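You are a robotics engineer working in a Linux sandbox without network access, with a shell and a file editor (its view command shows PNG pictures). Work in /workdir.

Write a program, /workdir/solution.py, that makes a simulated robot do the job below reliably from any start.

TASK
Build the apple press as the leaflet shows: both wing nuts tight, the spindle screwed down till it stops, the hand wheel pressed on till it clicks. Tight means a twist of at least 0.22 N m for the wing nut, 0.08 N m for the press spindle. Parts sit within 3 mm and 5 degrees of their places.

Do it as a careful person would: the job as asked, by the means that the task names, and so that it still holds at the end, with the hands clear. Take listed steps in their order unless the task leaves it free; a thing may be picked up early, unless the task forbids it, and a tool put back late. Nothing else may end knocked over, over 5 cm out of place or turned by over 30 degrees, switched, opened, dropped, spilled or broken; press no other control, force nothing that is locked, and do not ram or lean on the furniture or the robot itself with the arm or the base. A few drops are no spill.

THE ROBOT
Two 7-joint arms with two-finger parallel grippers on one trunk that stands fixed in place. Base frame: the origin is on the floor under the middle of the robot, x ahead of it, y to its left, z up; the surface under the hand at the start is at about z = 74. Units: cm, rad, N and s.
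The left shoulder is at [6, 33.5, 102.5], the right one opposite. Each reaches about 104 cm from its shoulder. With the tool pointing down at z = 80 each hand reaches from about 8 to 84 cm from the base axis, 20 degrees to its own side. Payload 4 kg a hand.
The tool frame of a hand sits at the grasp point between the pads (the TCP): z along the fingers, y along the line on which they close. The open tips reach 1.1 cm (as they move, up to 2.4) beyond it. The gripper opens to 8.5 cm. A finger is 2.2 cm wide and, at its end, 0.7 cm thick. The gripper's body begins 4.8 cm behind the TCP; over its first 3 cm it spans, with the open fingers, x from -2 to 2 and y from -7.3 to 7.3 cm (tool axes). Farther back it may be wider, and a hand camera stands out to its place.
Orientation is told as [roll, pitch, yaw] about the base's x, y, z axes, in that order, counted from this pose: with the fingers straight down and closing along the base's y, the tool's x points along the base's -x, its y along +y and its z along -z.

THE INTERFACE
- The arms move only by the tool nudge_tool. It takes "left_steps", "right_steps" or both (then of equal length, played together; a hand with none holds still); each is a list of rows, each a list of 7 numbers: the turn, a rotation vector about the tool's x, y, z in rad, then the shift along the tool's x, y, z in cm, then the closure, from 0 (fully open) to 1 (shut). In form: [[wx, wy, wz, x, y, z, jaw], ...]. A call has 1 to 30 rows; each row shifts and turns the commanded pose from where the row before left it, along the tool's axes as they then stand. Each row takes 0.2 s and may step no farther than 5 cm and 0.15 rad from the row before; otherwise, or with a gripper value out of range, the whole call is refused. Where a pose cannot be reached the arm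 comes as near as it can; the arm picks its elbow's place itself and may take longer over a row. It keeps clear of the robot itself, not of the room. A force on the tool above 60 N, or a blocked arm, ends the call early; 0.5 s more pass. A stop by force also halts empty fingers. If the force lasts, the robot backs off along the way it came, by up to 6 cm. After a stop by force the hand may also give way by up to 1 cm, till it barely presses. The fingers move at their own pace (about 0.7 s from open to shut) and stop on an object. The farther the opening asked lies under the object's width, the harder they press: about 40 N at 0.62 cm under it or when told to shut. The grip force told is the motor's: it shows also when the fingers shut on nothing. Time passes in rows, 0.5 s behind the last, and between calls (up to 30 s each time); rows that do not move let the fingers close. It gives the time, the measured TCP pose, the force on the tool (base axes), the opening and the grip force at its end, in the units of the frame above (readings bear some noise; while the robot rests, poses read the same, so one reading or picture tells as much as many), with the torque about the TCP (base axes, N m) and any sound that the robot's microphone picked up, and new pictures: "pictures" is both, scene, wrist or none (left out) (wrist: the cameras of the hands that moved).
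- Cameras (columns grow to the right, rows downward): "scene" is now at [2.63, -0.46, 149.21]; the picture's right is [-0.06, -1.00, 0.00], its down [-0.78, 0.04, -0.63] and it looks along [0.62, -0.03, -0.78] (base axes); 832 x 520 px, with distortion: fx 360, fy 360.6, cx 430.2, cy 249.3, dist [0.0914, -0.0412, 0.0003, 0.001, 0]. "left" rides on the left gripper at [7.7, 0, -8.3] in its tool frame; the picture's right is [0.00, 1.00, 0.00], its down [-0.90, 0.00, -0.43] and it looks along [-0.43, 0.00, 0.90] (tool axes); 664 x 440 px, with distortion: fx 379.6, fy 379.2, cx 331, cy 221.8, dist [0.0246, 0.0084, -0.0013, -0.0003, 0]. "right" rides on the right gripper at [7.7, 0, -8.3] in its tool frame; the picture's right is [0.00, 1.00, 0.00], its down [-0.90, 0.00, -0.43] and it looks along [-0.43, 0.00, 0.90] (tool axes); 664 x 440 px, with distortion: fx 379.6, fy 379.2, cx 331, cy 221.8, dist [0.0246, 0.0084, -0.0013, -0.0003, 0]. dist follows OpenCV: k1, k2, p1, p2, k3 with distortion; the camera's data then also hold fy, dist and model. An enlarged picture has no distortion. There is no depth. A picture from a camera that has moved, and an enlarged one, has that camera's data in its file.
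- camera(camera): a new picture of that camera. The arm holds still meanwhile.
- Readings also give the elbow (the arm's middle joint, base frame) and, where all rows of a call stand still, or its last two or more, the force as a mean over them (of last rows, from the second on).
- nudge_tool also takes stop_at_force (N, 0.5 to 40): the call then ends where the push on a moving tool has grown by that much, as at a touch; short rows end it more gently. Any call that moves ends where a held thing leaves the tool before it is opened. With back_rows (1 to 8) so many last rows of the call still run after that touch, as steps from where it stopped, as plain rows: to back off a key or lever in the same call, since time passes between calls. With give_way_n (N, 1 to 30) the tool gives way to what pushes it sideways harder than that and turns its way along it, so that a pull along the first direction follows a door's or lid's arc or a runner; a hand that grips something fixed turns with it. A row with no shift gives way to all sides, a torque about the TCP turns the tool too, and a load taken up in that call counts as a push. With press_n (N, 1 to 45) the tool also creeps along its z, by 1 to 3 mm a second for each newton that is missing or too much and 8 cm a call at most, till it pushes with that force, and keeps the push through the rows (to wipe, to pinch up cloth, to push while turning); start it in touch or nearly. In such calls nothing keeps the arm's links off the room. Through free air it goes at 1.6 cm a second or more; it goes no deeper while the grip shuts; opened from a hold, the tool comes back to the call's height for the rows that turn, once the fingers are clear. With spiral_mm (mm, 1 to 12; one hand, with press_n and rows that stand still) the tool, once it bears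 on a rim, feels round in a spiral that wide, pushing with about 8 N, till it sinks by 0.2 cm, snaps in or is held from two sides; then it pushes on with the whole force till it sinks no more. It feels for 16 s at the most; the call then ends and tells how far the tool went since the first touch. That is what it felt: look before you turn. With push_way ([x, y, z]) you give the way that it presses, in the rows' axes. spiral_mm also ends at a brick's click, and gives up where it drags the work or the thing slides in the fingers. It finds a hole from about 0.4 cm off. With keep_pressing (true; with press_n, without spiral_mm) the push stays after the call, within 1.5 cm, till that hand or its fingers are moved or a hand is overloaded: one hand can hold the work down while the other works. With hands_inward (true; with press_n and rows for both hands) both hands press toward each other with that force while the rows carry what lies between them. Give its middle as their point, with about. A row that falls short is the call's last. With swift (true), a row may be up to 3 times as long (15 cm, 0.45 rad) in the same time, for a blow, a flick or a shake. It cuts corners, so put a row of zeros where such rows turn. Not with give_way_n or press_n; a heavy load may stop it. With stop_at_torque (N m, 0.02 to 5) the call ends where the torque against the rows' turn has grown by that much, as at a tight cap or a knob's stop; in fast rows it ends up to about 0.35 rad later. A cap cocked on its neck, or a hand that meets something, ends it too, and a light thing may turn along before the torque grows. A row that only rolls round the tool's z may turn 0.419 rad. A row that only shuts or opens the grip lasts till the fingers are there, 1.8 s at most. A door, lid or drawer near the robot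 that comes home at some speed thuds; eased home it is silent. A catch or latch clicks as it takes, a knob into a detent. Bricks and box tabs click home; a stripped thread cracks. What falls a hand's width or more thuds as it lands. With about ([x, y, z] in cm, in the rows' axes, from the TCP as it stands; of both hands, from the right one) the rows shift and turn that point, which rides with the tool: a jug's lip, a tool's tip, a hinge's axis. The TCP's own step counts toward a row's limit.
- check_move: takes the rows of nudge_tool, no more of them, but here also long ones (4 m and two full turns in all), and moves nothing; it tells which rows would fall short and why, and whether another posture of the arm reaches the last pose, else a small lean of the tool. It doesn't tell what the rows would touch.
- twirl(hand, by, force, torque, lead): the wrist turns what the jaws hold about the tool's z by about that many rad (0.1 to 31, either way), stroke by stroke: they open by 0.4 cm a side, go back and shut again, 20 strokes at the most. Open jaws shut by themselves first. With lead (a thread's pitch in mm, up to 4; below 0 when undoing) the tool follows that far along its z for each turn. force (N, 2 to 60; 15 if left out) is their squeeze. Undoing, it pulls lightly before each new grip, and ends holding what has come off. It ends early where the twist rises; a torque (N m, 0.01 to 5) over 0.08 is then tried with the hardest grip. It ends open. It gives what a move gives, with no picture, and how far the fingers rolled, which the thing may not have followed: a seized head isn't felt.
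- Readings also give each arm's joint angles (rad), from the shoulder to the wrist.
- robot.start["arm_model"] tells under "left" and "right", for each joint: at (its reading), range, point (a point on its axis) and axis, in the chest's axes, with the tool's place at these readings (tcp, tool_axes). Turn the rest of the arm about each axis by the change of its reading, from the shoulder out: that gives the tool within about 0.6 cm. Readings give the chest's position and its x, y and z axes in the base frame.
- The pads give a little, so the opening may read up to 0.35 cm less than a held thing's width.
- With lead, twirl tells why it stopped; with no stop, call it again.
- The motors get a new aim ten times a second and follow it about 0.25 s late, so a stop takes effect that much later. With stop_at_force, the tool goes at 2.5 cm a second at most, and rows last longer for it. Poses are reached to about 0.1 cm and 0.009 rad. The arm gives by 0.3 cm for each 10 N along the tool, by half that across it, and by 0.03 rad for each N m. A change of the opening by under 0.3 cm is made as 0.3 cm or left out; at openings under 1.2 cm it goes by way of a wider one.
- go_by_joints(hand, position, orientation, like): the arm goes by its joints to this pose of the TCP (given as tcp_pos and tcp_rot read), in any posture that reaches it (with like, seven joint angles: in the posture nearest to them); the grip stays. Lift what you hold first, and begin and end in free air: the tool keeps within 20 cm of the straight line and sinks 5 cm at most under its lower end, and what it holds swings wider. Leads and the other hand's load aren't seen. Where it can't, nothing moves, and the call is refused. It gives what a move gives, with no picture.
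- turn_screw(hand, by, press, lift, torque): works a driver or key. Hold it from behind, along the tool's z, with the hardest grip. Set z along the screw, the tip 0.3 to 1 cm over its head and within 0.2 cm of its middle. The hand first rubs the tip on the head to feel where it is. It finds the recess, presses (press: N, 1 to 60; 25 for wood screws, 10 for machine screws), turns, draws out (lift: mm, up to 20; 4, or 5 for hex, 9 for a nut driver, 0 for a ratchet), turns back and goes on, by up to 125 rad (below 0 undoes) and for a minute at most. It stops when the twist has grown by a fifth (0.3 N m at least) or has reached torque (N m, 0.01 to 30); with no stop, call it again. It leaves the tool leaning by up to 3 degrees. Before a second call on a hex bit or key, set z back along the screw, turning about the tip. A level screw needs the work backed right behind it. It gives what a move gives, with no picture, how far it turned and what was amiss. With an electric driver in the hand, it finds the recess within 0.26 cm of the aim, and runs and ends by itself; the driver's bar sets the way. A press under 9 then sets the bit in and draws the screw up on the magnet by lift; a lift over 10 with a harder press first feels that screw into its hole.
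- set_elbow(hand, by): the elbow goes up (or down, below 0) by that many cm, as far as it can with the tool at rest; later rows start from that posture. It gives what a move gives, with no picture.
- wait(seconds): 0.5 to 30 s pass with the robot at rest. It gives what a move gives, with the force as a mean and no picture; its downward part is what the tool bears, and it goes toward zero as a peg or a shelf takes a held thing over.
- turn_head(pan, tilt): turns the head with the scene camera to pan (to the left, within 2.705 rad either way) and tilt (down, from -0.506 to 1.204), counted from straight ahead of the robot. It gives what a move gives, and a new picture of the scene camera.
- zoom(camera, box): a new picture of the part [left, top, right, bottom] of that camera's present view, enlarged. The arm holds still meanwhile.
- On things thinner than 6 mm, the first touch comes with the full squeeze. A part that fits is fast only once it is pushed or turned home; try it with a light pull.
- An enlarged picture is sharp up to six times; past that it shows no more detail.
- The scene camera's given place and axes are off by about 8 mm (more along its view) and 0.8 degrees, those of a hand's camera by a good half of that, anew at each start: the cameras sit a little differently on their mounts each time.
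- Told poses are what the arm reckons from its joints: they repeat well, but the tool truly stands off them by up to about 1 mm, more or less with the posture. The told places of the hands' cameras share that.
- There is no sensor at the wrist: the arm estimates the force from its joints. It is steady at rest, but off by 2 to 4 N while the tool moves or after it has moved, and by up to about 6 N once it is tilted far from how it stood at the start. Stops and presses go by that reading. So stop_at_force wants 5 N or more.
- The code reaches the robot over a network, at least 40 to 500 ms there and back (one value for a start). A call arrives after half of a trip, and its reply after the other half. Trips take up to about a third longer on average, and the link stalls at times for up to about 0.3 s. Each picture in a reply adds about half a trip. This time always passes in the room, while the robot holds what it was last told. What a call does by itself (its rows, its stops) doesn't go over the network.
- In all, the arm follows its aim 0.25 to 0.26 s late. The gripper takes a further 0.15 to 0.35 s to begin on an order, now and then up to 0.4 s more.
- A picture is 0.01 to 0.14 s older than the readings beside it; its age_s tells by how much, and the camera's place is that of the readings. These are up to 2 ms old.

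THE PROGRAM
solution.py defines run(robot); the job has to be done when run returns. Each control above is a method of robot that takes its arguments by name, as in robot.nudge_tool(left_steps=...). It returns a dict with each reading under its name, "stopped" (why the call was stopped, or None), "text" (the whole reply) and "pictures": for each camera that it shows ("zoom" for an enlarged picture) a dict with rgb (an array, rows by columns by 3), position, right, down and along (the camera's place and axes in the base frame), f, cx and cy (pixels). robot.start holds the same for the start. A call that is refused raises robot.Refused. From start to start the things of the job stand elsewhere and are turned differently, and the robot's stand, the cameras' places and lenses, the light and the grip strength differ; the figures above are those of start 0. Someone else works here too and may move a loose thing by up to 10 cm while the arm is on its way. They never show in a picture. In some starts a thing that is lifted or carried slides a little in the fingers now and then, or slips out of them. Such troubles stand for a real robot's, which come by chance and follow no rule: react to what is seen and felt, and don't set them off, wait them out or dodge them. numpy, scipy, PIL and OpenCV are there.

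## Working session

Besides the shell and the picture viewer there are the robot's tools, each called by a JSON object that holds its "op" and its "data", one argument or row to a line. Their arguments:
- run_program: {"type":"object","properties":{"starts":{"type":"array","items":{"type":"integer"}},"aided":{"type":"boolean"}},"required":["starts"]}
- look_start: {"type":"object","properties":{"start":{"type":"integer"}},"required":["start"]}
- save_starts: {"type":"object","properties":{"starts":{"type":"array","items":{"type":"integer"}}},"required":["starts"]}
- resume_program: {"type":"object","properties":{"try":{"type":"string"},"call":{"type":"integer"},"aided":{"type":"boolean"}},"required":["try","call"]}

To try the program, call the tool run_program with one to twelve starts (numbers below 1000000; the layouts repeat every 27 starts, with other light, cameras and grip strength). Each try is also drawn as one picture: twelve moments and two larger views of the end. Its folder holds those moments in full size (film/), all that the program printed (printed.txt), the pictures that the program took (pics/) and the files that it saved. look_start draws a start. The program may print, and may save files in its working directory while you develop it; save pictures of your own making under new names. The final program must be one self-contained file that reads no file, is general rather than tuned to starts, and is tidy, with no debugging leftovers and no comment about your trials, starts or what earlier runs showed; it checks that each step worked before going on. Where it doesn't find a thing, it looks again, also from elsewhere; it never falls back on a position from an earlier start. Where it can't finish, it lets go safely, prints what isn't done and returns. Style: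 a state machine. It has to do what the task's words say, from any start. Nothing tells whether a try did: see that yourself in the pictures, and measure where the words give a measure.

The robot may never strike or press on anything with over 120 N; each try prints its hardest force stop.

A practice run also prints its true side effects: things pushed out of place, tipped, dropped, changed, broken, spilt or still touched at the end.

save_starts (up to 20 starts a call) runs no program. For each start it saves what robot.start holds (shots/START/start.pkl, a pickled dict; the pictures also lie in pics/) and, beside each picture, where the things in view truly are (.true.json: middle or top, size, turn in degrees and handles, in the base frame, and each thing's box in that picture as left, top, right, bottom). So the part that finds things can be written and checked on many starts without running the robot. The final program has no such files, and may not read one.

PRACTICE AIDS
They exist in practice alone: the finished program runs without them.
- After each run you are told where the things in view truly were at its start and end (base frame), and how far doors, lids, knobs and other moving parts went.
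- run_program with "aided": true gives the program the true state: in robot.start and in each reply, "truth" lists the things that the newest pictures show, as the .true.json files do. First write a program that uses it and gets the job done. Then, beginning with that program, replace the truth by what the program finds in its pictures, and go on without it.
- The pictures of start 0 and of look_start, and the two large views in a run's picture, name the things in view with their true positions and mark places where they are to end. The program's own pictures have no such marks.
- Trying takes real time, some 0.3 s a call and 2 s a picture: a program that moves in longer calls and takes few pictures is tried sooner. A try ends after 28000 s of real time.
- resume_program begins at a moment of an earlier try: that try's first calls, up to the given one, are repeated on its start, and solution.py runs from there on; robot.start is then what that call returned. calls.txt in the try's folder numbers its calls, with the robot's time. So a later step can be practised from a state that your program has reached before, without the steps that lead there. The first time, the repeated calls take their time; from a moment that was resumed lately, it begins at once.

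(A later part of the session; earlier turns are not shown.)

```bash
cd /workdir && cat src/70_plans.py src/75_bench.py
```

```text
# ------------------------------------------------------------------------------- planning

Goal = namedtuple('Goal', 'anchor offsets rise entry mate final', defaults=[None, False])
Plan = namedtuple('Plan', 'cost thing twin hand grip goal offset')
LEAST_ROOM, GOOD_ROOM = 0.08, 0.5
STAND_OFF, BACK_OFF = 9.0, 3.0
DETOUR, SHUN = 3.0, 1.5
STROKE = 1.6


def backed(tools, length):
    return tools @ shift(-Z * length)


def lifted(poses, height):
    return shift(Z * height) @ poses


class Holds:
    """What it costs to hold a part: a row for each hand and grip, a column for each pose.

    The way gives the poses that a hand passes, from those in which it holds the part.
    The costs begin as those of the arm's posture. Tight places are added where a plan needs to know.
    """

    def __init__(self, rows, poses, obstacles, way):
        self.rows, self.obstacles = rows, obstacles
        self.ways = np.stack(way(poses @ np.array([grip.tool for _, grip in rows])[:, None]), 2)
        lean, slant = (np.arccos(np.clip(-(self.ways[:, :, 0] @ eye)[..., 2, 2], -1, 1)) for eye in (np.eye(4), CAMERA))
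        self.costs = np.where(lean < 1.25, 0.4 * lean ** 2 + 1.5 * np.maximum(slant - 0.5, 0) ** 2, np.inf)
        for (hand, grip), costs, ways in zip(rows, self.costs, self.ways):
            upright = costs < np.inf
            if upright.any():
                costs[upright] += hand.strain(ways[upright]).reshape(upright.sum(), -1).max(1) + grip.cost / 2
        self.checked = np.zeros(self.costs.shape, bool)

    def holds(self, row, column):
        """Tells whether a cost is final. If it was not, it is so afterwards."""
        if self.checked[row, column]:
            return True
        (hand, grip), room = self.rows[row], GOOD_ROOM
        for tool, gap in itertools.product(self.ways[row, column], (grip.width + grip.spare, grip.width)):
            room = hand.room(tool, gap, self.obstacles, room) if room >= LEAST_ROOM else room
        self.costs[row, column] += 2 * (1 - room / GOOD_ROOM) ** 2 if room >= LEAST_ROOM else np.inf
        self.checked[row, column] = True
        return False

    def best(self, row):
        """The least final cost of a row, and its column."""
        while self.costs[row].min() < np.inf and not self.holds(row, self.costs[row].argmin()):
            pass
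        return self.costs[row].min(), self.costs[row].argmin()

    def cheapest(self):
        """The least final cost of all, with its row and column."""
        while True:
            row, column = np.unravel_index(self.costs.argmin(), self.costs.shape)
            if self.costs[row, column] == np.inf or self.holds(row, column):
                return self.costs[row, column], row, column

    def usable(self):
        return [row for row in range(len(self.rows)) if self.best(row)[0] < np.inf]


def options(hands, kind, rough):
    return [(hand, grip) for hand in hands for grip in kind.grips if rough or not grip.rough]


def fetches(rows, poses, obstacles):
    return Holds(rows, poses, obstacles, lambda held: [held, backed(held, 1.2), backed(held, BACK_OFF), lifted(held, LIFT)])


def takes(rows, thing, obstacles):
    """The costs of taking a part where it is; grips that have failed on it cost more."""
    take = fetches(rows, thing.pose @ thing.twins(), obstacles)
    for costs, (hand, grip) in zip(take.costs, rows):
        costs += SHUN * sum(hand is other and angle(grip.tool, tool) < 0.15 for other, tool in thing.shunned)
    return take


def puts(rows, goal, obstacles):
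    rows = [(hand, grip._replace(tool=lifted(grip.tool, grip.drop))) for hand, grip in rows]
    return Holds(rows, goal.anchor.pose @ goal.offsets, obstacles,
                 lambda held: [held, lifted(held, goal.rise), lifted(held, goal.rise / 2), backed(held, BACK_OFF)])


def make_plan(cost, thing, take, row, goal, column):
    return Plan(cost, thing, thing.twins()[take.best(row)[1]], *take.rows[row], goal, goal.offsets[column])


def plan_direct(hands, thing, goal, obstacles, limit=np.inf):
    """The best way to take a part straight to its goal, if there is one that costs less than limit."""
    rows = options(hands, thing.kind, rough=not goal.final)
    take, put = takes(rows, thing, obstacles), puts(rows, goal, obstacles)
    while True:
        totals = take.costs.min(1) + put.costs.min(1)
        row = totals.argmin()
        if totals[row] >= limit:
            return None
        if take.holds(row, take.costs[row].argmin()) and put.holds(row, put.costs[row].argmin()):
            return make_plan(totals[row], thing, take, row, goal, put.costs[row].argmin())


def plan_detour(hands, thing, stage, goal, now, later, limit=np.inf):
    """The best way to put a part down at one of the stage's places, from where it can later go to its goal."""
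    rough, fine = (options(hands, thing.kind, rough) for rough in (True, False))
    take, put = takes(rough, thing, now), puts(fine, goal, later)
    firsts, seconds = take.usable(), put.usable()
    if not firsts or not seconds or not len(stage.offsets):
        return None
    places = stage.anchor.pose @ stage.offsets
    twins = twins_at(thing.kind, places[0])
    leave = puts([rough[row] for row in firsts], stage, now)
    fetch = fetches([fine[row] for row in seconds], (places[:, None] @ twins).reshape(-1, 4, 4), later)
    while True:
        there = leave.costs + take.costs.min(1)[firsts, None]
        onward = (fetch.costs + put.costs.min(1)[seconds, None]).reshape(len(seconds), len(places), len(twins))
        totals = DETOUR + there.min(0) + onward.min((0, 2))
        place = totals.argmin()
        if totals[place] >= limit:
            return None
        first, (second, twin) = there[:, place].argmin(), divmod(onward[:, place].argmin(), len(twins))
        if leave.holds(first, place) and fetch.holds(second, place * len(twins) + twin):
            return make_plan(totals[place], thing, take, firsts[first], stage, place)


def plan_pointing(hands, point, gap, hover):
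    """The hand that leans least with its finger tips at a point, and its pose hovering above that."""
    for lean, hand in itertools.product(np.radians(range(35)), hands):
        out = unit((point - hand.shoulder) * (1, 1, 0))
        pose = shift(point + Z * hover) @ turn(np.cross(out, Z) * lean) @ turn(Z * (atan2(out[1], out[0]) + pi)) @ DOWN
        pose = backed(pose, tip(gap))
        if np.linalg.norm(hand.wrist(pose) - hand.shoulder) < hand.LONGEST - 0.8:
            return hand, pose
    raise Trouble('the press is out of reach')


def plan_strokes(hands, spindle, obstacles):
    """The hand that best turns the spindle by its knurl, and the tool's pose at the middle of a stroke."""
    def way(held):
        return [turn(Z * STROKE * share, spindle.pose[:3, 3]) @ held for share in (0, -0.5, 0.5, -0.25, 0.25)]

    rows = [(hand, grip) for hand in hands for grip in pinches(KNURL_MIDDLE, X, 0.9, KNURL_WIDTH, 1.0)]
    holds = Holds(rows, spindle.pose @ spins(24), obstacles, lambda held: [*way(held), backed(held, BACK_OFF)])
    cost, row, column = holds.cheapest()
    if cost == np.inf:
        raise Trouble('the spindle is out of reach')
    return rows[row][0], holds.ways[row, column, 0]


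# ------------------------------------------------------------------------------ the bench

CRUISE = TABLE + 11.0
SURVEY_SPOTS = ((52, 48), (78, 48), (78, 13), (52, 13))
LEVELS = (0.0, 2.2, DECK, DECK + GRATE)
SPANS = (0.4, 0.25, 0.15, 0.1)
Berth = namedtuple('Berth', 'pose carrier rise', defaults=[None, LIFT])
TRACE = []


def spreads(shifts, turns, axes=np.eye(4)):
    """Freedoms along and about the given axes; those with no spread are left out."""
    directions = axes[:3, :3].T
    freedoms = np.r_[np.c_[directions, 0 * directions], np.c_[0 * directions, directions]] * np.c_[[*shifts, *turns]]
    return freedoms[np.r_[shifts, turns] > 0]


def pivoted(freedoms, pose, point):
    """The freedoms of a pose, with the turns made about a point in place of its origin."""
    return np.c_[freedoms[:, :3] + np.cross(freedoms[:, 3:], pose[:3, 3] - point), freedoms[:, 3:]]


class Bench:
    """What stands on the table, and the ways of the hands among it."""

    def __init__(self, robot):
        self.hands = [Hand(robot, side) for side in ('left', 'right')]
        self.things, self.hull, self.pose = [], None, np.eye(4)

    def named(self, name):
        return [thing for thing in self.things if thing.name == name]

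    def solids(self, but=None):
        return [solid for thing in self.things if not but or but not in (thing, thing.carrier)
                for solid in thing.solids()]

    def obstacles(self, but=None):
        return Obstacles(self.solids(but))

    # moving

    def clearance(self, hand, poses, ends, obstacles):
        """The least share that the poses have of the room they should have, which shrinks near the ends."""
        least, gap = 1.0, max(hand.gap, hand.opening)
        if hand.strain(poses).max() == np.inf:
            return -1.0
        for pose in poses:
            wanted = min(1.5, 0.1 + 0.2 * min(distance(pose, end) for end in ends))
            room = hand.room(pose, gap, obstacles, wanted)
            if hand.load:
                room = obstacles.room(apply(pose @ hand.in_hand, hand.load.shape.skin), 0.0, room)
            least = min(least, room / wanted)
            if least < 0:
                break
        return least

    def exits(self, hand, pose, sidesteps, ends, obstacles):
        """Ways from a pose up to where the hand can travel: their clearances, lengths and corners."""
        found = []
        for first, extra in itertools.product([pose, backed(pose, 7), *[shift(step) @ pose for step in sidesteps]], (0, 5, 10, 16)):
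            low = first[2, 3] - 3.0
            if hand.load:
                low = min(low, apply(first @ hand.in_hand, hand.load.shape.skin)[:, 2].min())
            rise = max(0.0, CRUISE - low) + extra
            corners = [pose] + [first] * (first is not pose) + [hand.raised(first, rise)] * bool(rise)
            poses = [step for a, b in zip(corners, corners[1:]) for step in line(a, b, 1.0)]
            clear = self.clearance(hand, poses, ends, obstacles) if poses else 1.0
            if clear > 0:
                found.append((clear, len(poses), corners))
        return found

    def route(self, hand, target):
        """Stretches of poses that lead clear of everything to the target, or None."""
        obstacles, ends = self.obstacles(hand.load), (hand.aim, target)
        if distance(*ends) < 12 and self.clearance(hand, line(*ends, 1.0), ends, obstacles) >= 0.7:
            return [line(*ends, 2.0)]
        best, stretches = 0.0, None
        for sidesteps in ([], [length * heading(angle) + 0.3 * Z for length in (2, 5) for angle in fan(8)]):
            pairs = itertools.product(*[self.exits(hand, end, sidesteps, ends, obstacles) for end in ends])
            for (clear_up, _, up), (clear_down, _, down) in sorted(pairs, key=lambda pair: pair[0][1] + pair[1][1]):
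                if min(clear_up, clear_down) <= best + 0.1 * bool(stretches):
                    continue
                across = hand.arc(up[-1], down[-1])
                halves = [blend(a, b, 0.5) for a, b in zip([up[-1], *across], across)]
                clear = min(clear_up, clear_down, self.clearance(hand, across + halves, ends, obstacles))
                if clear > best:
                    best, stretches = clear, [*[line(a, b, 2.0) for a, b in zip(up, up[1:])], across,
                                              *[line(a, b, 2.0) for a, b in zip(down[::-1], down[-2::-1])]]
            if best > 0.5:
                break
        return stretches

    def vantage(self, hand, tool):
        """A pose with room round it, from which the hand's camera sees what lies in the grasp at tool."""
        obstacles = self.obstacles()
        poses = [lifted(backed(tool, back), up) for back, up in ((STAND_OFF, 0), (6, 3), (3, 5), (14, 0), (6, 0), (3, 2), (3, 0))]
        poses = [pose for pose in poses if hand.strain(pose)[0] < np.inf]
        return max(poses, key=lambda pose: hand.room(pose, hand.opening, obstacles, 0.8), default=backed(tool, BACK_OFF))

    def go(self, hand, target):
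        stretches = self.route(hand, target)
        if stretches is None:
            raise Trouble(f'the {hand.side} hand has no free way')
        for poses in stretches:
            if not hand.follow(poses):
                raise Trouble(f'the {hand.side} hand was stopped on its way')

    def park(self, hand):
        """Takes a hand up and aside, where its arm can also get back into an easy posture."""
        try:
            if distance(hand.aim, hand.parking()) > 3:
                self.go(hand, hand.parking())
        except Trouble:
            hand.slide(hand.raised(hand.aim, max(TABLE + 38 - hand.aim[2, 3], 0)), 0.5, stop_at_force=15)
        if hand.pose[2, 3] < TABLE + 32:
            raise Trouble(f'the {hand.side} hand is stuck')
        if hand.drift() > 0.4 or distance(hand.aim, hand.parking()) > 3:
            hand.swing(hand.parking())

    def send(self, hand, target):
        """Moves one hand, once the other is out of its way."""
        self.park(self.hands[hand is self.hands[0]])
        if hand.drift() > 1.0:
            self.park(hand)
        self.go(hand, target)

    # looking

    def overlook(self, hand, spots, target=None):
        """Pictures from as near above the spots as the hand can get, straight down or towards a target."""
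        views = []
        hand.opening = FULL_GAP
        for spot in np.c_[spots, np.full(len(spots), TABLE)]:
            for back, up in itertools.product((0, 8, 16, 24), (42, 48)):
                eye = spot + up * Z - back * unit((spot - hand.shoulder) * (1, 1, 0))
                pose = hand.looking(eye, spot if target is None else target)
                if (hand.strain(pose)[0] < np.inf and hand.room(pose, FULL_GAP, self.obstacles()) >= 2
                        and self.route(hand, pose)):
                    self.send(hand, pose)
                    views.append(hand.view())
                    break
        return views

    def survey(self, stray):
        """Pictures of the whole table, from places that stray this far from the usual ones."""
        views = []
        for hand in self.hands:
            own = self.overlook(hand, [(x + stray, hand.sign * (y + stray)) for x, y in SURVEY_SPOTS])
            if own and hand.ground is None:
                hand.ground = np.median([view.ground for view in own], 0)
            views += own
        return views

    def vacant(self, pose, kind, but):
        return all(kind.shape.apart(pose, other.pose) > 1.2 for other in self.named(kind.name) if other is not but)

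    def find(self, chart, kind, but=None):
        """The pose at which the chart best shows a thing of a kind on the table, clear of the known things."""
        sightings, obstacles = [(view, kind.shape) for view in chart.views], Obstacles(self.solids(but), 0.0)

        def possible(pose, slack):
            return obstacles.room(apply(pose, kind.shape.skin), 0.0) > -slack and self.vacant(pose, kind, but)

        found = [(score, pose) for score, pose in chart.search(kind.shape, kind.rests[0], 5)
                 if score > kind.score and possible(pose, 0.8)]
        best, least = None, 1.0
        for score, pose in found[:4]:
            match = fit(sightings, pose, spreads((0.3, 0.3, 0), (0, 0, 0.1)), SPANS, self.near(pose, but))
            merit = match.support + 0.7 * score / kind.score
            if merit > least and possible(match.pose, 0.25):
                best, least = match.pose, merit
        return best

    def hunt(self, chart, thing, seats):
        """The berth of a part that may have fallen: in one of the seats, lying flat, or leaning on something."""
        kind, shape, rest, obstacles = thing.kind, thing.shape, thing.kind.rests[0], self.obstacles(thing)
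        clues = Clues(chart, shape, [other for other in self.things if other is not thing and not other.lost])
        askew = clues.search(np.r_[thing.skin().mean(0)[:2], TABLE + 4])
        lying = [pose for level in LEVELS for _, pose in chart.search(shape, rest._replace(pose=lifted(rest.pose, level)), 3)]
        guesses = ([(seat, 0.015, 0.3) for seat in seats] + [(Berth(pose), 0.08, 0.0) for pose in askew]
                   + [(Berth(pose), 0.015, 0.2) for pose in lying + [levelled(kind, pose) for pose in askew]])
        best, least, fields = None, 1.15, clues.fields(0.05)
        for berth, tilt, favour in guesses:
            freedoms = spreads((0.2, 0.2, 0.05 + 3 * tilt), (tilt, tilt, 0.03 if berth.carrier else 0.1))
            match = fit([(view, shape) for view in chart.views], berth.pose, freedoms, SPANS, self.near(berth.pose, thing))
            merit = (favour + match.support * min(1, match.count / 120) + clues.scores(match.pose[None], fields)[0]
                     - 0.3 * sum(shape.apart(match.pose, decoy) < 1.2 for decoy in thing.decoys))
            if (merit > least and match.support > 0.33 and self.vacant(match.pose, kind, thing)
                    and obstacles.room(apply(match.pose, shape.skin), 0.0) < 0.6):
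                best, least = berth if berth.carrier else Berth(match.pose), merit
            TRACE.append((merit, favour, match, best))
        return best

    def refind(self, chart, thing, seats):
        """Brings a lost thing up to date, if the chart shows it where it was or somewhere else."""
        turns = fan(4, pi) if thing.built and thing.name == 'nut' else (0.0,)
        match = self.best_match(chart.views, thing, spreads((0.3, 0.3, 0.05), (0, 0, 0.08)), turns)
        if match.support > 0.55 and match.count > 40 and (thing.built or not thing.kind.grips):
            pose = match.pose
        elif not thing.kind.grips:
            pose = self.find(chart, thing.kind, thing)
        else:
            berth = self.hunt(chart, thing, seats)
            pose = berth and berth.pose
            if thing.built and (thing.shape.apart(pose, thing.pose) < 1.5 if berth else match.support > 0.25):
                pose = thing.pose
            elif berth:
                pose = thing.settle(*berth)
        if pose is not None:
            self.relocate(thing, pose @ inverse(thing.pose))
            thing.lost = False

    def near(self, pose, but):
        return [solid for other in self.things if other is not but and distance(other.pose, pose) < 30
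                for solid in other.solids()]

    def match(self, views, thing, freedoms, pose=None):
        """How well, and where, the views show a thing near the pose that it is thought to have."""
        pose = thing.pose if pose is None else pose
        return locate([(view, thing.shape) for view in views], pose, freedoms, self.near(pose, thing))

    def best_match(self, views, thing, freedoms, turns):
        matches = [self.match(views, thing, freedoms, thing.pose @ turn(Z * by)) for by in turns]
        return max(matches, key=lambda match: match.support)

    def confirm(self, views, thing, freedoms, turns=(0.0,)):
        """The pose of a thing that the views have to show, turned by one of the turns."""
        match = self.best_match(views, thing, freedoms, turns)
        if match.support < thing.kind.support:
            raise Trouble(f'the {thing.name} is not seen where it should be', thing)
        thing.seen = True
        return match.pose

    def relocate(self, carrier, change):
        """Notes that a thing has moved, with all that stands in it."""
        for thing in self.things:
            if carrier in (thing, thing.carrier):
                thing.pose = change @ thing.pose

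    def free_places(self, thing, rest):
        """Poses within the known part of the table where a part would lie well clear of the others."""
        obstacles, places = Obstacles(self.solids(thing), floor=0.0), []
        spots = [(x, y) for x in np.arange(44.0, 93, 4) for y in np.arange(-52.0, 53, 4)
                 if cv2.pointPolygonTest(self.hull, (x, y), True) > 3]
        for spot in sorted(spots, key=lambda spot: hypot(spot[0] - 52, (abs(spot[1]) - 15) / 2)):
            poses = [flat(*spot, 0, yaw) @ rest.pose for yaw in fan(12)]
            places += [pose for pose in poses if obstacles.room(apply(pose, thing.shape.skin), 0.0) >= 1.8]
            if len(places) > 240:
                break
        return np.reshape(places, (-1, 4, 4))
```

```bash
cd /workdir && cat src/85_job.py
```

```text
# -------------------------------------------------------------------------------- the job

Step = namedtuple('Step', 'part mate offset spins rise entry fasten', defaults=[None])
IN_PAN = flat(0, 0, DECK, pi)
BEAM_TOP = SHOULDER + BEAM_THICKNESS


def first(results):
    return next(filter(None, results), None)


def slot(number):
    return IN_PAN @ turn(Z * number * pi / 5) @ shift((SLOT_RADIUS, 0, SLOT_FLOOR))


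# Each part starts rise above its place on the base, and is in once it is less than entry above it.
STEPS = (Step('cup', 'base', shift(SEAT), 24, 1.4, 0.3),
         Step('pan', 'base', IN_PAN, 1, 2.4, 0.7),
         *[Step('stave', 'pan', slot(number), 2, 2.6, 1.15) for number in (5, 3, 7, 4, 6, 2, 8, 1, 9, 0)],
         Step('hoop', 'pan', lifted(IN_PAN, 8.0), 24, 2.3, 0.9),
         Step('plate', 'hoop', lifted(IN_PAN, GRATE), 24, 8.7, 0.9),
         Step('beam', 'base', shift(Z * SHOULDER), 2, 4.3, 0.9),
         *[Step('nut', 'beam', shift((*at, LEAD_IN)), 24, 1.4, 0.35, 'reach_nut') for at in POSTS],
         Step('spindle', 'beam', shift(Z * ENTERED), 24, 3.6, 0.9, 'reach_spindle'),
         Step('wheel', 'spindle', shift(Z * (SCREWED + COLLAR + WHEEL_TRAVEL)), 24, 1.7, 0.5, 'press_wheel'))
HOPS = [radius * heading(bearing) for radius, count in ((0, 1), (0.13, 5), (0.27, 9)) for bearing in fan(count)]
TOUCH = 8.0
FORK_GAP, FORK_HEIGHT, FORK_PLAY, HOVER = 1.95, 0.9, 0.5, 2.0
TIGHT = 0.55
PATIENCE = 7


class Job:
    """The state machine: each state is a method that returns the next state."""

    def __init__(self, robot):
        self.robot, self.bench = robot, Bench(robot)
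        self.number = self.setbacks = self.surveys = self.looks = self.strokes = self.stalls = 0
        self.hand = self.thing = self.seated = self.plan = self.way_back = self.trouble = self.stroke = None
        self.state = self.prepare

    def run(self):
        while self.state:
            try:
                self.state = self.state()
            except (Trouble, self.robot.Refused) as trouble:
                self.trouble, self.state = trouble, self.recover

    # getting to know the table

    def prepare(self):
        """Parks the hands, and finds how their cameras sit."""
        for hand in self.bench.hands:
            if hand.pose[2, 3] < TABLE + 36:
                hand.slide(lifted(hand.aim, TABLE + 36 - hand.pose[2, 3]), 3.0)
        for hand in self.bench.hands:
            if not hand.swing(hand.parking(46.0)):
                self.bench.park(hand)
            for _ in range(3):
                if hand.calibrate():
                    break
                hand.slide(shift((4, -hand.sign * 6, 0)) @ hand.aim)
        return self.survey

    def survey(self):
        """Looks over the whole table for the things that are not known or lost."""
        bench = self.bench
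        chart = Chart(bench.survey(3.0 * (self.surveys % 3)), (36, -72), (104, 72), 0.25)
        self.surveys += 1
        for thing in bench.things:
            if thing.lost:
                bench.refind(chart, thing, self.seats(thing))
        for kind in KINDS.values():
            while len(bench.named(kind.name)) < kind.count and kind.name != 'stave':
                pose = bench.find(chart, kind)
                if pose is None:
                    break
                bench.things.append(Thing(kind, pose))
                if kind.name == 'rack':
                    rack = bench.things[-1]
                    bench.things += [Thing(KINDS['stave'], pose @ pocket, rack) for pocket in POCKETS]
        if self.surveys < 3 and any(len(bench.named(kind.name)) < kind.count for kind in KINDS.values()):
            return self.survey
        if bench.hull is None and bench.things:
            bench.hull = cv2.convexHull(np.vstack([thing.skin()[:, :2] for thing in bench.things]).astype(np.float32))
        return self.choose

    def search(self):
        """Looks round the place of the thing in doubt, and over the whole table if it is not there."""
        bench, thing = self.bench, self.thing
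        x, y = thing.skin().mean(0)[:2]
        near = max(x - 10, 52)
        spots = [(near, y - 12), (near, y + 12), (near + 20, y + 10), (near + 20, y - 10)]
        views = bench.overlook(bench.hands[int(y < 0)], spots, np.array([x - 2, y, TABLE]))
        chart = Chart(views, (x - 22, y - 22), (x + 22, y + 22), 0.2)
        for suspect in filter(None, (thing.carrier, thing)):
            suspect.lost = True
            if views:
                bench.refind(chart, suspect, self.seats(suspect))
        if thing.lost:
            return self.survey
        self.looks += 1
        return self.search if thing.fallen and hypot(*thing.skin().mean(0)[:2] - (x, y)) > 9 and self.looks < 3 else self.choose

    def seats(self, thing):
        """The places in the press and in the rack into which a part may have dropped."""
        seats = [Berth(base.pose @ step.offset, base, max(step.rise, LIFT)) for base in self.bench.named('base')
                 for step in STEPS[self.number:] if step.part == thing.name]
        return seats + [Berth(rack.pose @ pocket, rack) for rack in self.bench.named('rack') for pocket in POCKETS
                        if thing.name == 'stave']

    # choosing what to do

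    def choose(self):
        self.plan = self.hand = None
        if self.number == len(STEPS):
            return self.finish
        step = STEPS[self.number]
        if self.seated and self.seated.built and not self.seated.lost:
            self.thing, self.strokes, self.stalls = self.seated, 0, 0
            return getattr(self, step.fasten)
        if not self.bench.named('base') or not self.loose(step.part):
            raise Trouble(f'the base or the {step.part} was not found')
        self.plan = self.plan_errand() or self.plan_step()
        if not self.plan:
            raise Trouble(f'the {step.part} cannot be brought to its place', self.loose(step.part)[-1])
        self.hand, self.thing = self.plan.hand, self.plan.thing
        self.thing.pose = self.thing.pose @ self.plan.twin
        return self.approach

    def loose(self, name):
        return [thing for thing in self.bench.named(name) if not thing.built and not thing.lost]

    def goal(self, step):
        base, mates = self.bench.named('base')[0], self.bench.named(step.mate)
        return Goal(base, step.offset @ spins(step.spins), step.rise, step.entry, mates[0] if mates else None, True)

    def stages(self, thing):
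        """Yields places where a part can be put down, to be taken again in another way."""
        bench = self.bench
        if thing.name == 'stave':
            rack, later = bench.named('rack')[0], [step.offset for step in STEPS[self.number + 1:] if step.part == 'stave']
            for anchor, offsets, mate in ((bench.named('base')[0], later, bench.named('pan')[0]), (rack, POCKETS, rack)):
                free = [offset @ spins(2) for offset in offsets
                        if all(distance(other.pose, anchor.pose @ offset @ twin) > 1
                               for other in bench.named('stave') for twin in (np.eye(4), END_FOR_END))]
                yield Goal(anchor, np.reshape(free, (-1, 4, 4)), 2.6, 1.15, mate)
        for rest in thing.kind.rests:
            yield Goal(bench, bench.free_places(thing, rest), 1.5, 0.8)

    def plan_step(self):
        """A plan for the present step. Parts that are already at the press go first, then stray ones."""
        step = STEPS[self.number]
        goal, loose = self.goal(step), self.loose(step.part)
        groups = ([thing for thing in loose if thing.carrier is goal.anchor],
                  [thing for thing in loose if not thing.carrier],
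                  [thing for thing in loose if thing.carrier not in (goal.anchor, None)])
        return first(self.plan_for(group, goal) for group in groups if group)

    def plan_for(self, things, goal):
        """The cheapest plan to bring one of the things to the goal, or at least to a better place."""
        bench, plan = self.bench, None
        for thing in things:
            plan = plan_direct(bench.hands, thing, goal, bench.obstacles(thing), plan.cost if plan else np.inf) or plan
        if plan and plan.cost < DETOUR + 2:
            return plan
        things = sorted(things, key=lambda thing: self.ease(thing, bench.obstacles(thing)))
        for thing in things[:3]:
            obstacles, limit = bench.obstacles(thing), plan.cost if plan else np.inf
            plan = first(plan_detour(bench.hands, thing, stage, goal, obstacles, obstacles, limit)
                         for stage in self.stages(thing)) or plan
        return plan or first(plan_direct(bench.hands, things[0], stage, bench.obstacles(things[0]))
                             for stage in self.stages(things[0]) if len(stage.offsets))

    def ease(self, thing, obstacles):
        return takes(options(self.bench.hands, thing.kind, True), thing, obstacles).cheapest()[0]

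    def plan_errand(self):
        """A plan to fetch a part early, where the growing press would be in the way of it later."""
        bench = self.bench
        base, ghosts = bench.named('base')[0], []
        for step in STEPS[self.number:]:
            for thing in self.loose(step.part) if step.fasten and step is not STEPS[self.number] else ():
                if not thing.reachable:
                    later = Obstacles(bench.solids(thing) + ghosts)
                    thing.reachable = self.ease(thing, later) < DETOUR
                    plan = None if thing.reachable else plan_detour(
                        bench.hands, thing, next(self.stages(thing)), self.goal(step), bench.obstacles(thing), later)
                    if plan:
                        return plan
            ghosts += KINDS[step.part].shape.placed(base.pose @ step.offset)
        return None

    # moving a part

    def approach(self):
        """Looks at the part from near by."""
        bench, hand, thing, grip = self.bench, self.hand, self.thing, self.plan.grip
        hand.opening = grip.width + grip.spare
        bench.send(hand, bench.vantage(hand, thing.pose @ grip.tool))
        if thing.carrier:
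            freedoms = spreads((0.15, 0.15, 0.03), (0.008, 0.008, 0.02))
        else:
            tilt, yaw = 0.015 * thing.fallen, 0.06 * (len(twins_at(thing.kind, thing.pose)) < 3)
            freedoms = spreads((0.3, 0.3, 0.03 + 2 * tilt), (tilt, tilt, yaw))
        planned, thing.pose = thing.pose, bench.confirm([hand.view(grown(thing.skin(), 1.0))], thing, freedoms)
        cramped = hand.room(thing.pose @ grip.tool, hand.opening, bench.obstacles(thing)) < 0
        return self.choose if cramped and distance(planned, thing.pose) > 0.2 else self.grasp

    def grasp(self):
        bench, hand, thing, grip = self.bench, self.hand, self.thing, self.plan.grip
        tool = thing.pose @ grip.tool
        bench.go(hand, backed(tool, BACK_OFF))
        if not hand.follow(line(hand.aim, tool, 0.3), stop_at_force=TOUCH):
            raise Trouble(f'the hand met something on its way to the {thing.name}', thing)
        last_look = bench.match([hand.view(grown(thing.skin(), 1.0))], thing, spreads((0.07, 0.07, 0.05), (0, 0, 0.01)))
        if last_look.count > 30 and last_look.support < 0.2:
            raise Trouble(f'the {thing.name} is not between the fingers', thing)
        hand.open_to(grip.width - 1.0)
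        if abs(hand.gap - grip.width + 0.05) > 0.3:
            raise Trouble(f'the fingers missed the {thing.name}', thing)
        anchor, rise, obstacles = thing.carrier or bench, thing.rise, bench.obstacles(thing)
        while thing.fallen and rise < 10 and obstacles.room(thing.skin() + Z * rise, 0.0) < 0.3:
            rise += 1.0
        self.way_back = Goal(anchor, [inverse(anchor.pose) @ thing.pose], rise, 1.0)
        hand.load, hand.in_hand, hand.held_gap, thing.carrier = thing, inverse(grip.tool), hand.gap, None
        if not hand.slide(lifted(hand.aim, rise), 0.4):
            raise Trouble(f'the {thing.name} did not come up')
        return self.carry

    def seat(self):
        """Where the hand has to be for its load to be at the goal."""
        return self.plan.goal.anchor.pose @ self.plan.offset @ inverse(self.hand.in_hand)

    def carry(self):
        self.bench.go(self.hand, lifted(self.seat(), self.plan.goal.rise))
        if not self.hand.holds():
            raise Trouble(f'the {self.thing.name} has left the fingers')
        return self.align

    def align(self):
        """Sees how the part sits in the fingers and where its mate is, and lines the two up."""
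        bench, hand, thing, goal = self.bench, self.hand, self.thing, self.plan.goal
        views = [hand.view(grown(thing.skin(), 1.5))]
        closing = hand.pose[:3, 1]
        axes = frame(np.c_[unit(np.cross(closing, Z)), closing, Z])
        sway = (0.025, 0.025, 0.06) if hypot(*self.plan.grip.tool[:2, 3]) > 4 else (0.008, 0.025, 0.008)
        match = bench.match(views, thing, pivoted(spreads((0.1, 0.06, 0.2), sway, axes), thing.pose, apply(hand.pose, Z * 1.8)))
        if match.support > 0.45 and thing.name != 'stave':
            hand.in_hand, thing.pose = inverse(hand.pose) @ match.pose, match.pose
        if goal.mate:
            match = bench.match(views, goal.mate, spreads((0.1, 0.1, 0), (0, 0, 0)))
            if match.support > 0.55 and match.count > 20:
                bench.relocate(goal.anchor, match.pose @ inverse(goal.mate.pose))
        hand.slide(lifted(self.seat(), goal.rise), 0.3)
        return self.insert

    def insert(self):
        """Lowers the part till it touches. If that is too early, tries again a little to the side."""
        hand, seat, drop = self.hand, self.seat(), self.plan.grip.drop
        for hop in HOPS:
            if hop.any():
                hand.follow([lifted(hand.aim, 0.3), shift(hop) @ lifted(seat, hand.pose[2, 3] - seat[2, 3] + 0.3)])
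            hand.follow(line(hand.aim, shift(hop) @ lifted(seat, drop or -1.1), 0.15), stop_at_force=TOUCH)
            height = hand.pose[2, 3] - seat[2, 3]
            if not hand.holds():
                raise Trouble(f'the {self.thing.name} has left the fingers')
            if height < -0.8:
                raise Trouble(f'the {self.thing.name} did not touch down')
            if height < self.plan.goal.entry:
                return self.release
        raise Trouble(f'the {self.thing.name} does not go in')

    def release(self):
        hand, thing, (*_, grip, goal, offset) = self.hand, self.thing, self.plan
        hand.open_to(grip.width + grip.spare)
        hand.load, thing.pose, thing.fallen = None, goal.anchor.pose @ offset, thing.fallen and goal is self.way_back
        thing.carrier, thing.rise = None if goal.anchor is self.bench else goal.anchor, max(goal.rise, LIFT)
        hand.slide(backed(hand.aim, BACK_OFF), 0.6)
        return self.inspect

    def inspect(self):
        """Looks whether the part is where it should be. If it is not, it will be taken again."""
        bench, hand, thing, goal = self.bench, self.hand, self.thing, self.plan.goal
        views = [hand.view(grown(thing.skin(), 1.5))]
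        bench.go(hand, bench.vantage(hand, backed(hand.aim, -BACK_OFF)))
        views.append(hand.view(grown(thing.skin(), 1.5)))
        if not thing.carrier:
            thing.pose = bench.confirm(views, thing, spreads((0.3, 0.3, 0.03), (0, 0, 0.1)))
            return self.choose
        seen = bench.confirm(views, thing, spreads((0.12, 0.12, 0.2), (0.025, 0.025, 0.02)))
        if not goal.final or not self.fits(thing, seen):
            thing.pose = seen
            if goal.final:
                raise Trouble(f'the {thing.name} does not sit right')
            return self.choose
        thing.built = True
        if not STEPS[self.number].fasten:
            return self.advance
        thing.pose, self.seated = shift(seen[:3, 3] - thing.pose[:3, 3]) @ thing.pose, thing
        return self.choose

    def fits(self, thing, seen):
        """Tells whether a part is near enough to the pose that it should have."""
        off, tilt = apply(seen - thing.pose, thing.shape.middle), np.linalg.norm(seen[:3, 2] - thing.pose[:3, 2])
        if STEPS[self.number].fasten:
            return hypot(*off[:2]) < 0.4 and tilt < 0.2
        return hypot(*off[:2]) < 0.3 and abs(off[2]) < 0.5 and tilt < 0.07

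    def advance(self):
        self.number, self.setbacks, self.seated = self.number + 1, 0, None
        for hand in self.bench.hands:
            hand.clicked = False
        return self.choose

    # fastening

    def height(self):
        """How far the part in work is above the foot of the base."""
        return self.thing.pose[2, 3] - self.bench.named('base')[0].pose[2, 3]

    def count_stroke(self, most):
        self.strokes += 1
        if self.strokes > most:
            raise Trouble(f'the {self.thing.name} does not come to a stop')

    def comes_tight(self, step, idle):
        """Turns on in small steps, and tells whether the twist at rest grows well above the idle one."""
        for _ in range(10):
            tight = self.hand.twist() - idle > TIGHT
            self.hand.follow([step @ self.hand.aim])
            if tight:
                return True
        return False

    def reach_nut(self):
        self.hand, pose = plan_pointing(self.bench.hands, apply(self.thing.pose, Z * FORK_HEIGHT), FORK_GAP, HOVER)
        self.hand.opening = FORK_GAP
        self.bench.send(self.hand, pose)
        return self.turn_nut

    def turn_nut(self):
        """One stroke, with the fingers as a fork to either side of the wings."""
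        bench, hand, nut = self.bench, self.hand, self.thing
        self.count_stroke(22)
        views = []
        for turns in (fan(4, pi), (0.0,)):
            views.append(hand.view(grown(nut.skin(), 1.0)))
            spread = 0.1 if self.strokes > 1 else 0.15
            nut.pose = bench.confirm(views, nut, spreads((spread, spread, 0.06), (0, 0, 0.15)), turns)
            start = wrap(hand.wound() + yaw_of(hand.aim) - yaw_of(nut.pose) + 0.9, pi) - 0.9
            hand.roll(start - hand.wound(), 0.35)
        fork = shift(apply(nut.pose, Z * FORK_HEIGHT) - apply(hand.aim, Z * tip(FORK_GAP))) @ hand.aim
        if not hand.follow([lifted(fork, HOVER), *line(lifted(fork, HOVER), fork, 0.4)], stop_at_force=TOUCH):
            raise Trouble('the fingers did not get round the nut')
        idle, tight = hand.twist(), False
        if not hand.roll(1.85 - start, 0.15 if self.height() > BEAM_TOP + 0.2 else 0.08, stop_at_torque=0.45):
            tight = self.comes_tight(turn(hand.aim[:3, 2] * 0.05, hand.aim[:3, 3]), idle)
        turned = max(hand.wound() - start - FORK_PLAY, 0.0)
        nut.pose = lifted(nut.pose, -NUT_PITCH * turned / (2 * pi)) @ turn(-Z * turned)
        hand.roll(-0.2, 0.1)
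        hand.slide(lifted(hand.aim, HOVER), 0.7)
        if tight and self.height() > BEAM_TOP + 0.3:
            raise Trouble('the nut has jammed above the beam')
        return self.advance if tight else self.turn_nut

    def reach_spindle(self):
        bench, spindle = self.bench, self.thing
        self.hand, tool = plan_strokes(bench.hands, spindle, bench.obstacles(spindle))
        self.hand.opening, self.stroke = KNURL_WIDTH + 1.0, inverse(spindle.pose) @ tool
        bench.send(self.hand, backed(tool, BACK_OFF))
        spindle.pose = bench.confirm([self.hand.view(grown(spindle.skin(), 1.0))], spindle, spreads((0.1, 0.1, 0.15), (0, 0, 0)))
        if not self.hand.follow(line(self.hand.aim, spindle.pose @ self.stroke, 0.3), stop_at_force=TOUCH):
            raise Trouble('the fingers did not get round the spindle')
        return self.turn_spindle

    def turn_spindle(self):
        """One stroke, with the knurl between the fingers."""
        bench, hand, spindle = self.bench, self.hand, self.thing
        self.count_stroke(50)

        def tool(turned, sunk=0.0):
            return lifted(spindle.pose, -sunk) @ turn(Z * (STROKE / 2 - turned)) @ self.stroke

        views = [hand.view(grown(spindle.skin(), 1.0))]
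        hand.follow([tool(turned) for turned in np.linspace(angle(hand.aim, tool(0)), 0, 14)])
        views.append(hand.view(grown(spindle.skin(), 1.0)))
        spindle.pose = bench.confirm(views, spindle, spreads((0.04, 0.04, 0.06), (0, 0, 0)))
        hand.follow([tool(0)])
        hand.open_to(KNURL_WIDTH - 1.0)
        begin = hand.pose
        way = [tool(turned, (SPINDLE_PITCH + 0.2) * turned / (2 * pi)) for turned in np.linspace(0, STROKE, 17)[1:]]
        tight = (not hand.follow(way, stop_at_torque=0.35)
                 and self.comes_tight(turn(-Z * 0.03, spindle.pose[:3, 3]), min(hand.twist(), 0.2)))
        turned = angle(begin, hand.pose)
        self.stalls = self.stalls + 1 if turned < STROKE / 2 else 0
        spindle.pose = lifted(spindle.pose, -SPINDLE_PITCH * turned / (2 * pi))
        hand.open_to(KNURL_WIDTH + 1.0)
        if not tight and self.stalls < 4:
            return self.turn_spindle
        hand.slide(backed(hand.aim, BACK_OFF), 0.6)
        if self.height() > SCREWED + 0.4:
            raise Trouble('the spindle has jammed above the plate')
        return self.advance

    def press_wheel(self):
        """Pushes on the hub with the closed finger tips, harder and harder, till it clicks."""
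        bench, wheel = self.bench, self.thing
        hand, pose = plan_pointing(bench.hands, apply(wheel.pose, Z * HUB), 0.0, HOVER)
        self.hand, hand.opening = hand, 0.0
        out = pose[:3, 2] * (1, 1, 0)
        pose = shift(unit(out) * min(0.7, 10 * hypot(*out[:2]))) @ pose @ turn(Z * pi / 2)
        bench.send(hand, pose)
        hand.follow(line(pose, lifted(pose, -HOVER - 1.5), 0.15), stop_at_force=TOUCH)
        if abs(pose[2, 3] - HOVER - hand.pose[2, 3]) > 0.8:
            raise Trouble('the fingers did not meet the wheel', wheel)
        for force in (15, 25, 35, 45, 45):
            hand.follow([hand.aim] * 8, press_n=force, push_way=(-hand.aim[2, :3]).tolist())
            if hand.clicked:
                break
        hand.slide(lifted(pose, 2), 0.5)
        if not any(either.clicked for either in bench.hands):
            raise Trouble('the wheel has not clicked')
        return self.advance

    # when something goes wrong, and at the end

    def recover(self):
        """Puts back what is held, gets the hand clear, and looks for what is in doubt."""
        hand, doubt = self.hand, getattr(self.trouble, 'doubt', None)
        self.setbacks += 1
        if self.plan:
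            self.thing.shunned.append((hand, self.plan.grip.tool))
        if hand and hand.holds() and self.plan.goal is not self.way_back:
            hand.slide(lifted(hand.aim, max(lifted(self.seat(), self.plan.goal.rise)[2, 3] - hand.aim[2, 3], 0)), 0.5)
            self.plan = self.plan._replace(goal=self.way_back, offset=self.way_back.offsets[0])
            return self.carry
        if hand and hand.load:
            if hand.holds():
                hand.follow(line(hand.aim, lifted(hand.aim, TABLE - hand.load.skin()[:, 2].min() - 0.5), 0.3), stop_at_force=TOUCH)
            doubt, hand.load = hand.load, None
            doubt.pose = lifted(doubt.pose, TABLE - doubt.skin()[:, 2].min())
        if hand and self.setbacks <= PATIENCE + 1:
            self.withdraw(hand)
        if self.setbacks > PATIENCE:
            return self.finish
        if doubt and not doubt.seen:
            doubt.decoys.append(doubt.pose)
        self.plan, self.thing, self.looks = None, doubt, 0
        return self.search if doubt else self.choose if hand else self.survey

    def withdraw(self, hand):
        if self.plan:
            hand.open_to(self.plan.grip.width + self.plan.grip.spare)
        if hand.room(hand.aim, hand.opening, self.bench.obstacles()) < 1.0:
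            hand.slide(backed(hand.aim, BACK_OFF), 0.6)

    def finish(self):
        for hand in self.bench.hands:
            with contextlib.suppress(Trouble, self.robot.Refused):
                self.bench.park(hand)
        if self.number < len(STEPS):
            undone = ', '.join(dict.fromkeys(step.part for step in STEPS[self.number:]))
            print(f'Not done: {undone}. Last trouble: {self.trouble}.')
        else:
            print('The apple press is built.')
        return None


def run(robot):
    Job(robot).run()
```

```bash
cd /workdir && cat tmp/t20.py tmp/t21.py dev/rv.py && cat build.py && ls runs | tail -30
```

```text
"""all searches after drops of the given runs, against truth"""
import sys; sys.path.insert(0,'/workdir/dev')
from rv import *
import re
NAME={'stave':'stave','cup':'cup','pan':'pan','hoop':'hoop','plate':'plate','beam':'beam','nut':'nut','spindle':'spindle','wheel':'wheel'}
for a in sys.argv[1:]:
  name,*only=a.split(':'); R=Run(name); ns=[int(os.path.basename(f)[:4]) for f in R.snaps]
  drops=[int(l[1:].split()[0]) for l in open(R.d+'/log.txt') if 'TROUBLE in carry' in l]
  for n0 in [int(x) for x in only] or drops:
    fs=[f for f in R.snaps if 'search' in f and n0<=int(os.path.basename(f)[:4])<n0+4]
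    if not fs: continue
    n=int(os.path.basename(fs[0])[:4]); j=R.job(n,'search'); n1=min(m for m in ns if m>n); V=[R.view(k) for k in sorted(R.pics) if n<k<=n1]
    th=j.thing; b=j.bench; x,y=th.skin().mean(0)[:2]; ch=Chart(V,(x-22,y-22),(x+22,y+22),0.2); sol.TRACE.clear(); t=time.time()
    T=[q for k in sorted(R.pics) if n<k<=n1 for q in R.call(k)[2].get('truth',[]) if th.name in q['name'] and not (th.name=='pan' and 'juice pan' not in q['name'])]
    T=[q for q in T if all(np.linalg.norm(q['centre']-centre(o,o.pose))>0.9 for o in b.named(th.name) if o is not th)]
    be=b.hunt(ch,th,j.seats(th)); tr=sorted(sol.TRACE,key=lambda e:-e[0])
    err=lambda P:min([np.linalg.norm(q['centre']-centre(th,P)) for q in T] or [99])
    good=[e for e in tr if err(e[2].pose)<1]; bad=[e for e in tr if err(e[2].pose)>=1]; s='None'
    if be:
        th.settle(*be); q=min(T,key=lambda q:np.linalg.norm(q['centre']-centre(th,th.pose))) if T else None
        s='%s %s tilt %.0f'%('SEAT' if be.carrier else 'askew' if th.fallen else 'rest',centre(th,th.pose).round(1),np.degrees(acos(min(1,th.pose[2,2]))))+(' err %s t%d'%((q['centre']-centre(th,th.pose)).round(2),q['tilt']) if q else '')
    f=lambda L:' '.join('%.2f(%.1f s%.2f)'%(e[0],e[1],e[2].support) for e in L[:1])
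    print(name[4:],n0,th.name,len(V),s,'| good',f(good),'| bad',f(bad),'' if good or not T else 'T %s %d'%(T[-1]['centre'],T[-1]['tilt']),'%.0fs'%(time.time()-t),flush=True)
import sys; sys.path.insert(0,'/workdir/dev')
from rv import *
def case(name,n0):
    R=Run(name); ns=[int(os.path.basename(f)[:4]) for f in R.snaps]
    f=[f for f in R.snaps if 'search' in f and n0<=int(os.path.basename(f)[:4])][0]; n=int(os.path.basename(f)[:4]); j=R.job(n,'search'); n1=min(m for m in ns if m>n)
    V=[R.view(k) for k in sorted(R.pics) if n<k<=n1]; th=j.thing; x,y=th.skin().mean(0)[:2]
    return R,j,th,Chart(V,(x-22,y-22),(x+22,y+22),0.2)
if __name__=='__main__':
  ims=[]
  for a in sys.argv[1:]:
    name,n0,*k=a.split(':'); R,j,th,ch=case(name,int(n0)); b=j.bench
    C=Clues(ch,th.shape,[o for o in b.things if o is not th and not o.lost]); F=C.fields(0.05)
    for i in [int(x) for x in k] or [0]:
        v,f=F[i]; g=np.repeat(np.clip(128+127*f[...,:1],0,255).astype(np.uint8),3,2); e=np.repeat(np.clip(255*np.linalg.norm(f[...,1:],axis=2,keepdims=True),0,255).astype(np.uint8),3,2)
        ims+=[q[20:400,90:590] for q in (v.rgb,g,e)]
  show(ims,3,1)
"""Views of a run: R=Run('011_start10'); R.view(n); R.job(n)"""
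from sv import *
import sol,os,types
from PIL import Image
_h=open('/workdir/dev/hook.py').read(); _G=sol.__dict__; _ty=types
exec(_h[_h.index('def _thaw'):_h.index('_vinit=')])
Hand.clicked=False; Job.stalls=0; Thing.lost=Thing.fallen=False; Thing.decoys=[]
class Run:
    def __init__(s,name):
        s.d=glob.glob(f'/workdir/runs/{name}*')[0]; s.start,s.rec=pickle.load(open(s.d+'/rec.pkl','rb'))
        s.snaps=sorted(glob.glob(s.d+'/dbg/*.snap'),key=lambda f:(int(os.path.basename(f)[:4]),os.path.getmtime(f))); s.n0=int(open(s.d+'/log.txt').readline()[1:].split()[0]) if 'resume' in open(s.d+'/log.txt').readline() else 0
        fs=sorted(glob.glob(s.d+'/pics/*.png'),key=lambda f:int(os.path.basename(f).split('_')[0])); ns=[s.n0+1+i for i,c in enumerate(s.rec) if c[0] in('zoom','camera')]
        s.pics=dict(zip(ns[::-1],fs[::-1]))
    def job(s,n,name=''):
        f=(s.snaps[:1]+[f for f in s.snaps if int(os.path.basename(f)[:4])<=n and name in os.path.basename(f)])[-1]; top,memo,_,_=pickle.load(open(f,'rb')); return _thaw(top,memo,{},None)
    def call(s,n): return s.rec[n-1-s.n0]
    def hand(s,n,side=None):
        name,k,r=s.call(n); side=side or k.get('camera') or k.get('hand') or ('left' if 'left_steps' in k else 'right')
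        while side+'_tcp_rot' not in r: n-=1; r=s.call(n)[2] if n>s.n0 else s.start
        j=s.job(max(n,36)); h=j.bench.hands[side=='right']; h.load=None; h.read(r); return h
    def view(s,n):
        name,k,r=s.call(n); p=dict(list(r['pictures'].values())[0]); h=s.hand(n)
        p['rgb']=np.array(Image.open(s.pics[n]).convert('RGB'))
        v=View(p,h.correction,h.solids(),h.ground); v.rgb=p['rgb']; v.hand=h; return v
def show(ims,cols=2,scale=1.0): print('shown'); montage(ims,'/workdir/tmp/a.png',cols,None,scale)
def states(R,name,kind=None):
    for f in R.snaps:
        if '_'+name in f:
            n=int(os.path.basename(f)[:4]); j=R.job(n,name)
            if j.plan and (kind is None or j.plan.thing.name in kind): yield n,j
def centre(th,T): return apply(T,(th.shape.skin.min(0)+th.shape.skin.max(0))/2)
def truth(R,n,c):
    t=R.call(n)[2].get('truth'); return t and min(t,key=lambda q:np.linalg.norm(q['centre']-c))
"""python3 build.py [dev files...] [X.snap] [--lib|--final] -> solution.py (dev hook unless --final); tmp/sol.py for import"""
import sys,glob,base64,zlib
args=[a for a in sys.argv[1:] if not a.startswith('--')]
src=''.join(open(f).read() for f in sorted(glob.glob('/workdir/src/*.py')))
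open('/workdir/tmp/sol.py','w').write(src)
def piece(f): return '_SNAP=globals().get("_SNAP",[])+[%r]\n'%base64.b64encode(zlib.compress(open(f,'rb').read())) if f.endswith('.snap') else open(f).read()
if '--lib' not in sys.argv:
    out=src if '--final' in sys.argv else src+''.join('\n\n'+piece(f) for f in args)+'\n\n'+open('/workdir/dev/hook.py').read()
    open('/workdir/solution.py','w').write(out)
013_start10
014_start1
014_start12
014_start16
014_start23
014_start4
014_start5
015_start5
016_start5
017_start5
018_start5
019_start5
020_start12
020_start23
020_start25
020_start5
021_start0
021_start11
021_start13
021_start2
021_start3
021_start6
021_start8
021_start9
022_start14
022_start17
022_start18
022_start19
022_start21
022_start22
```

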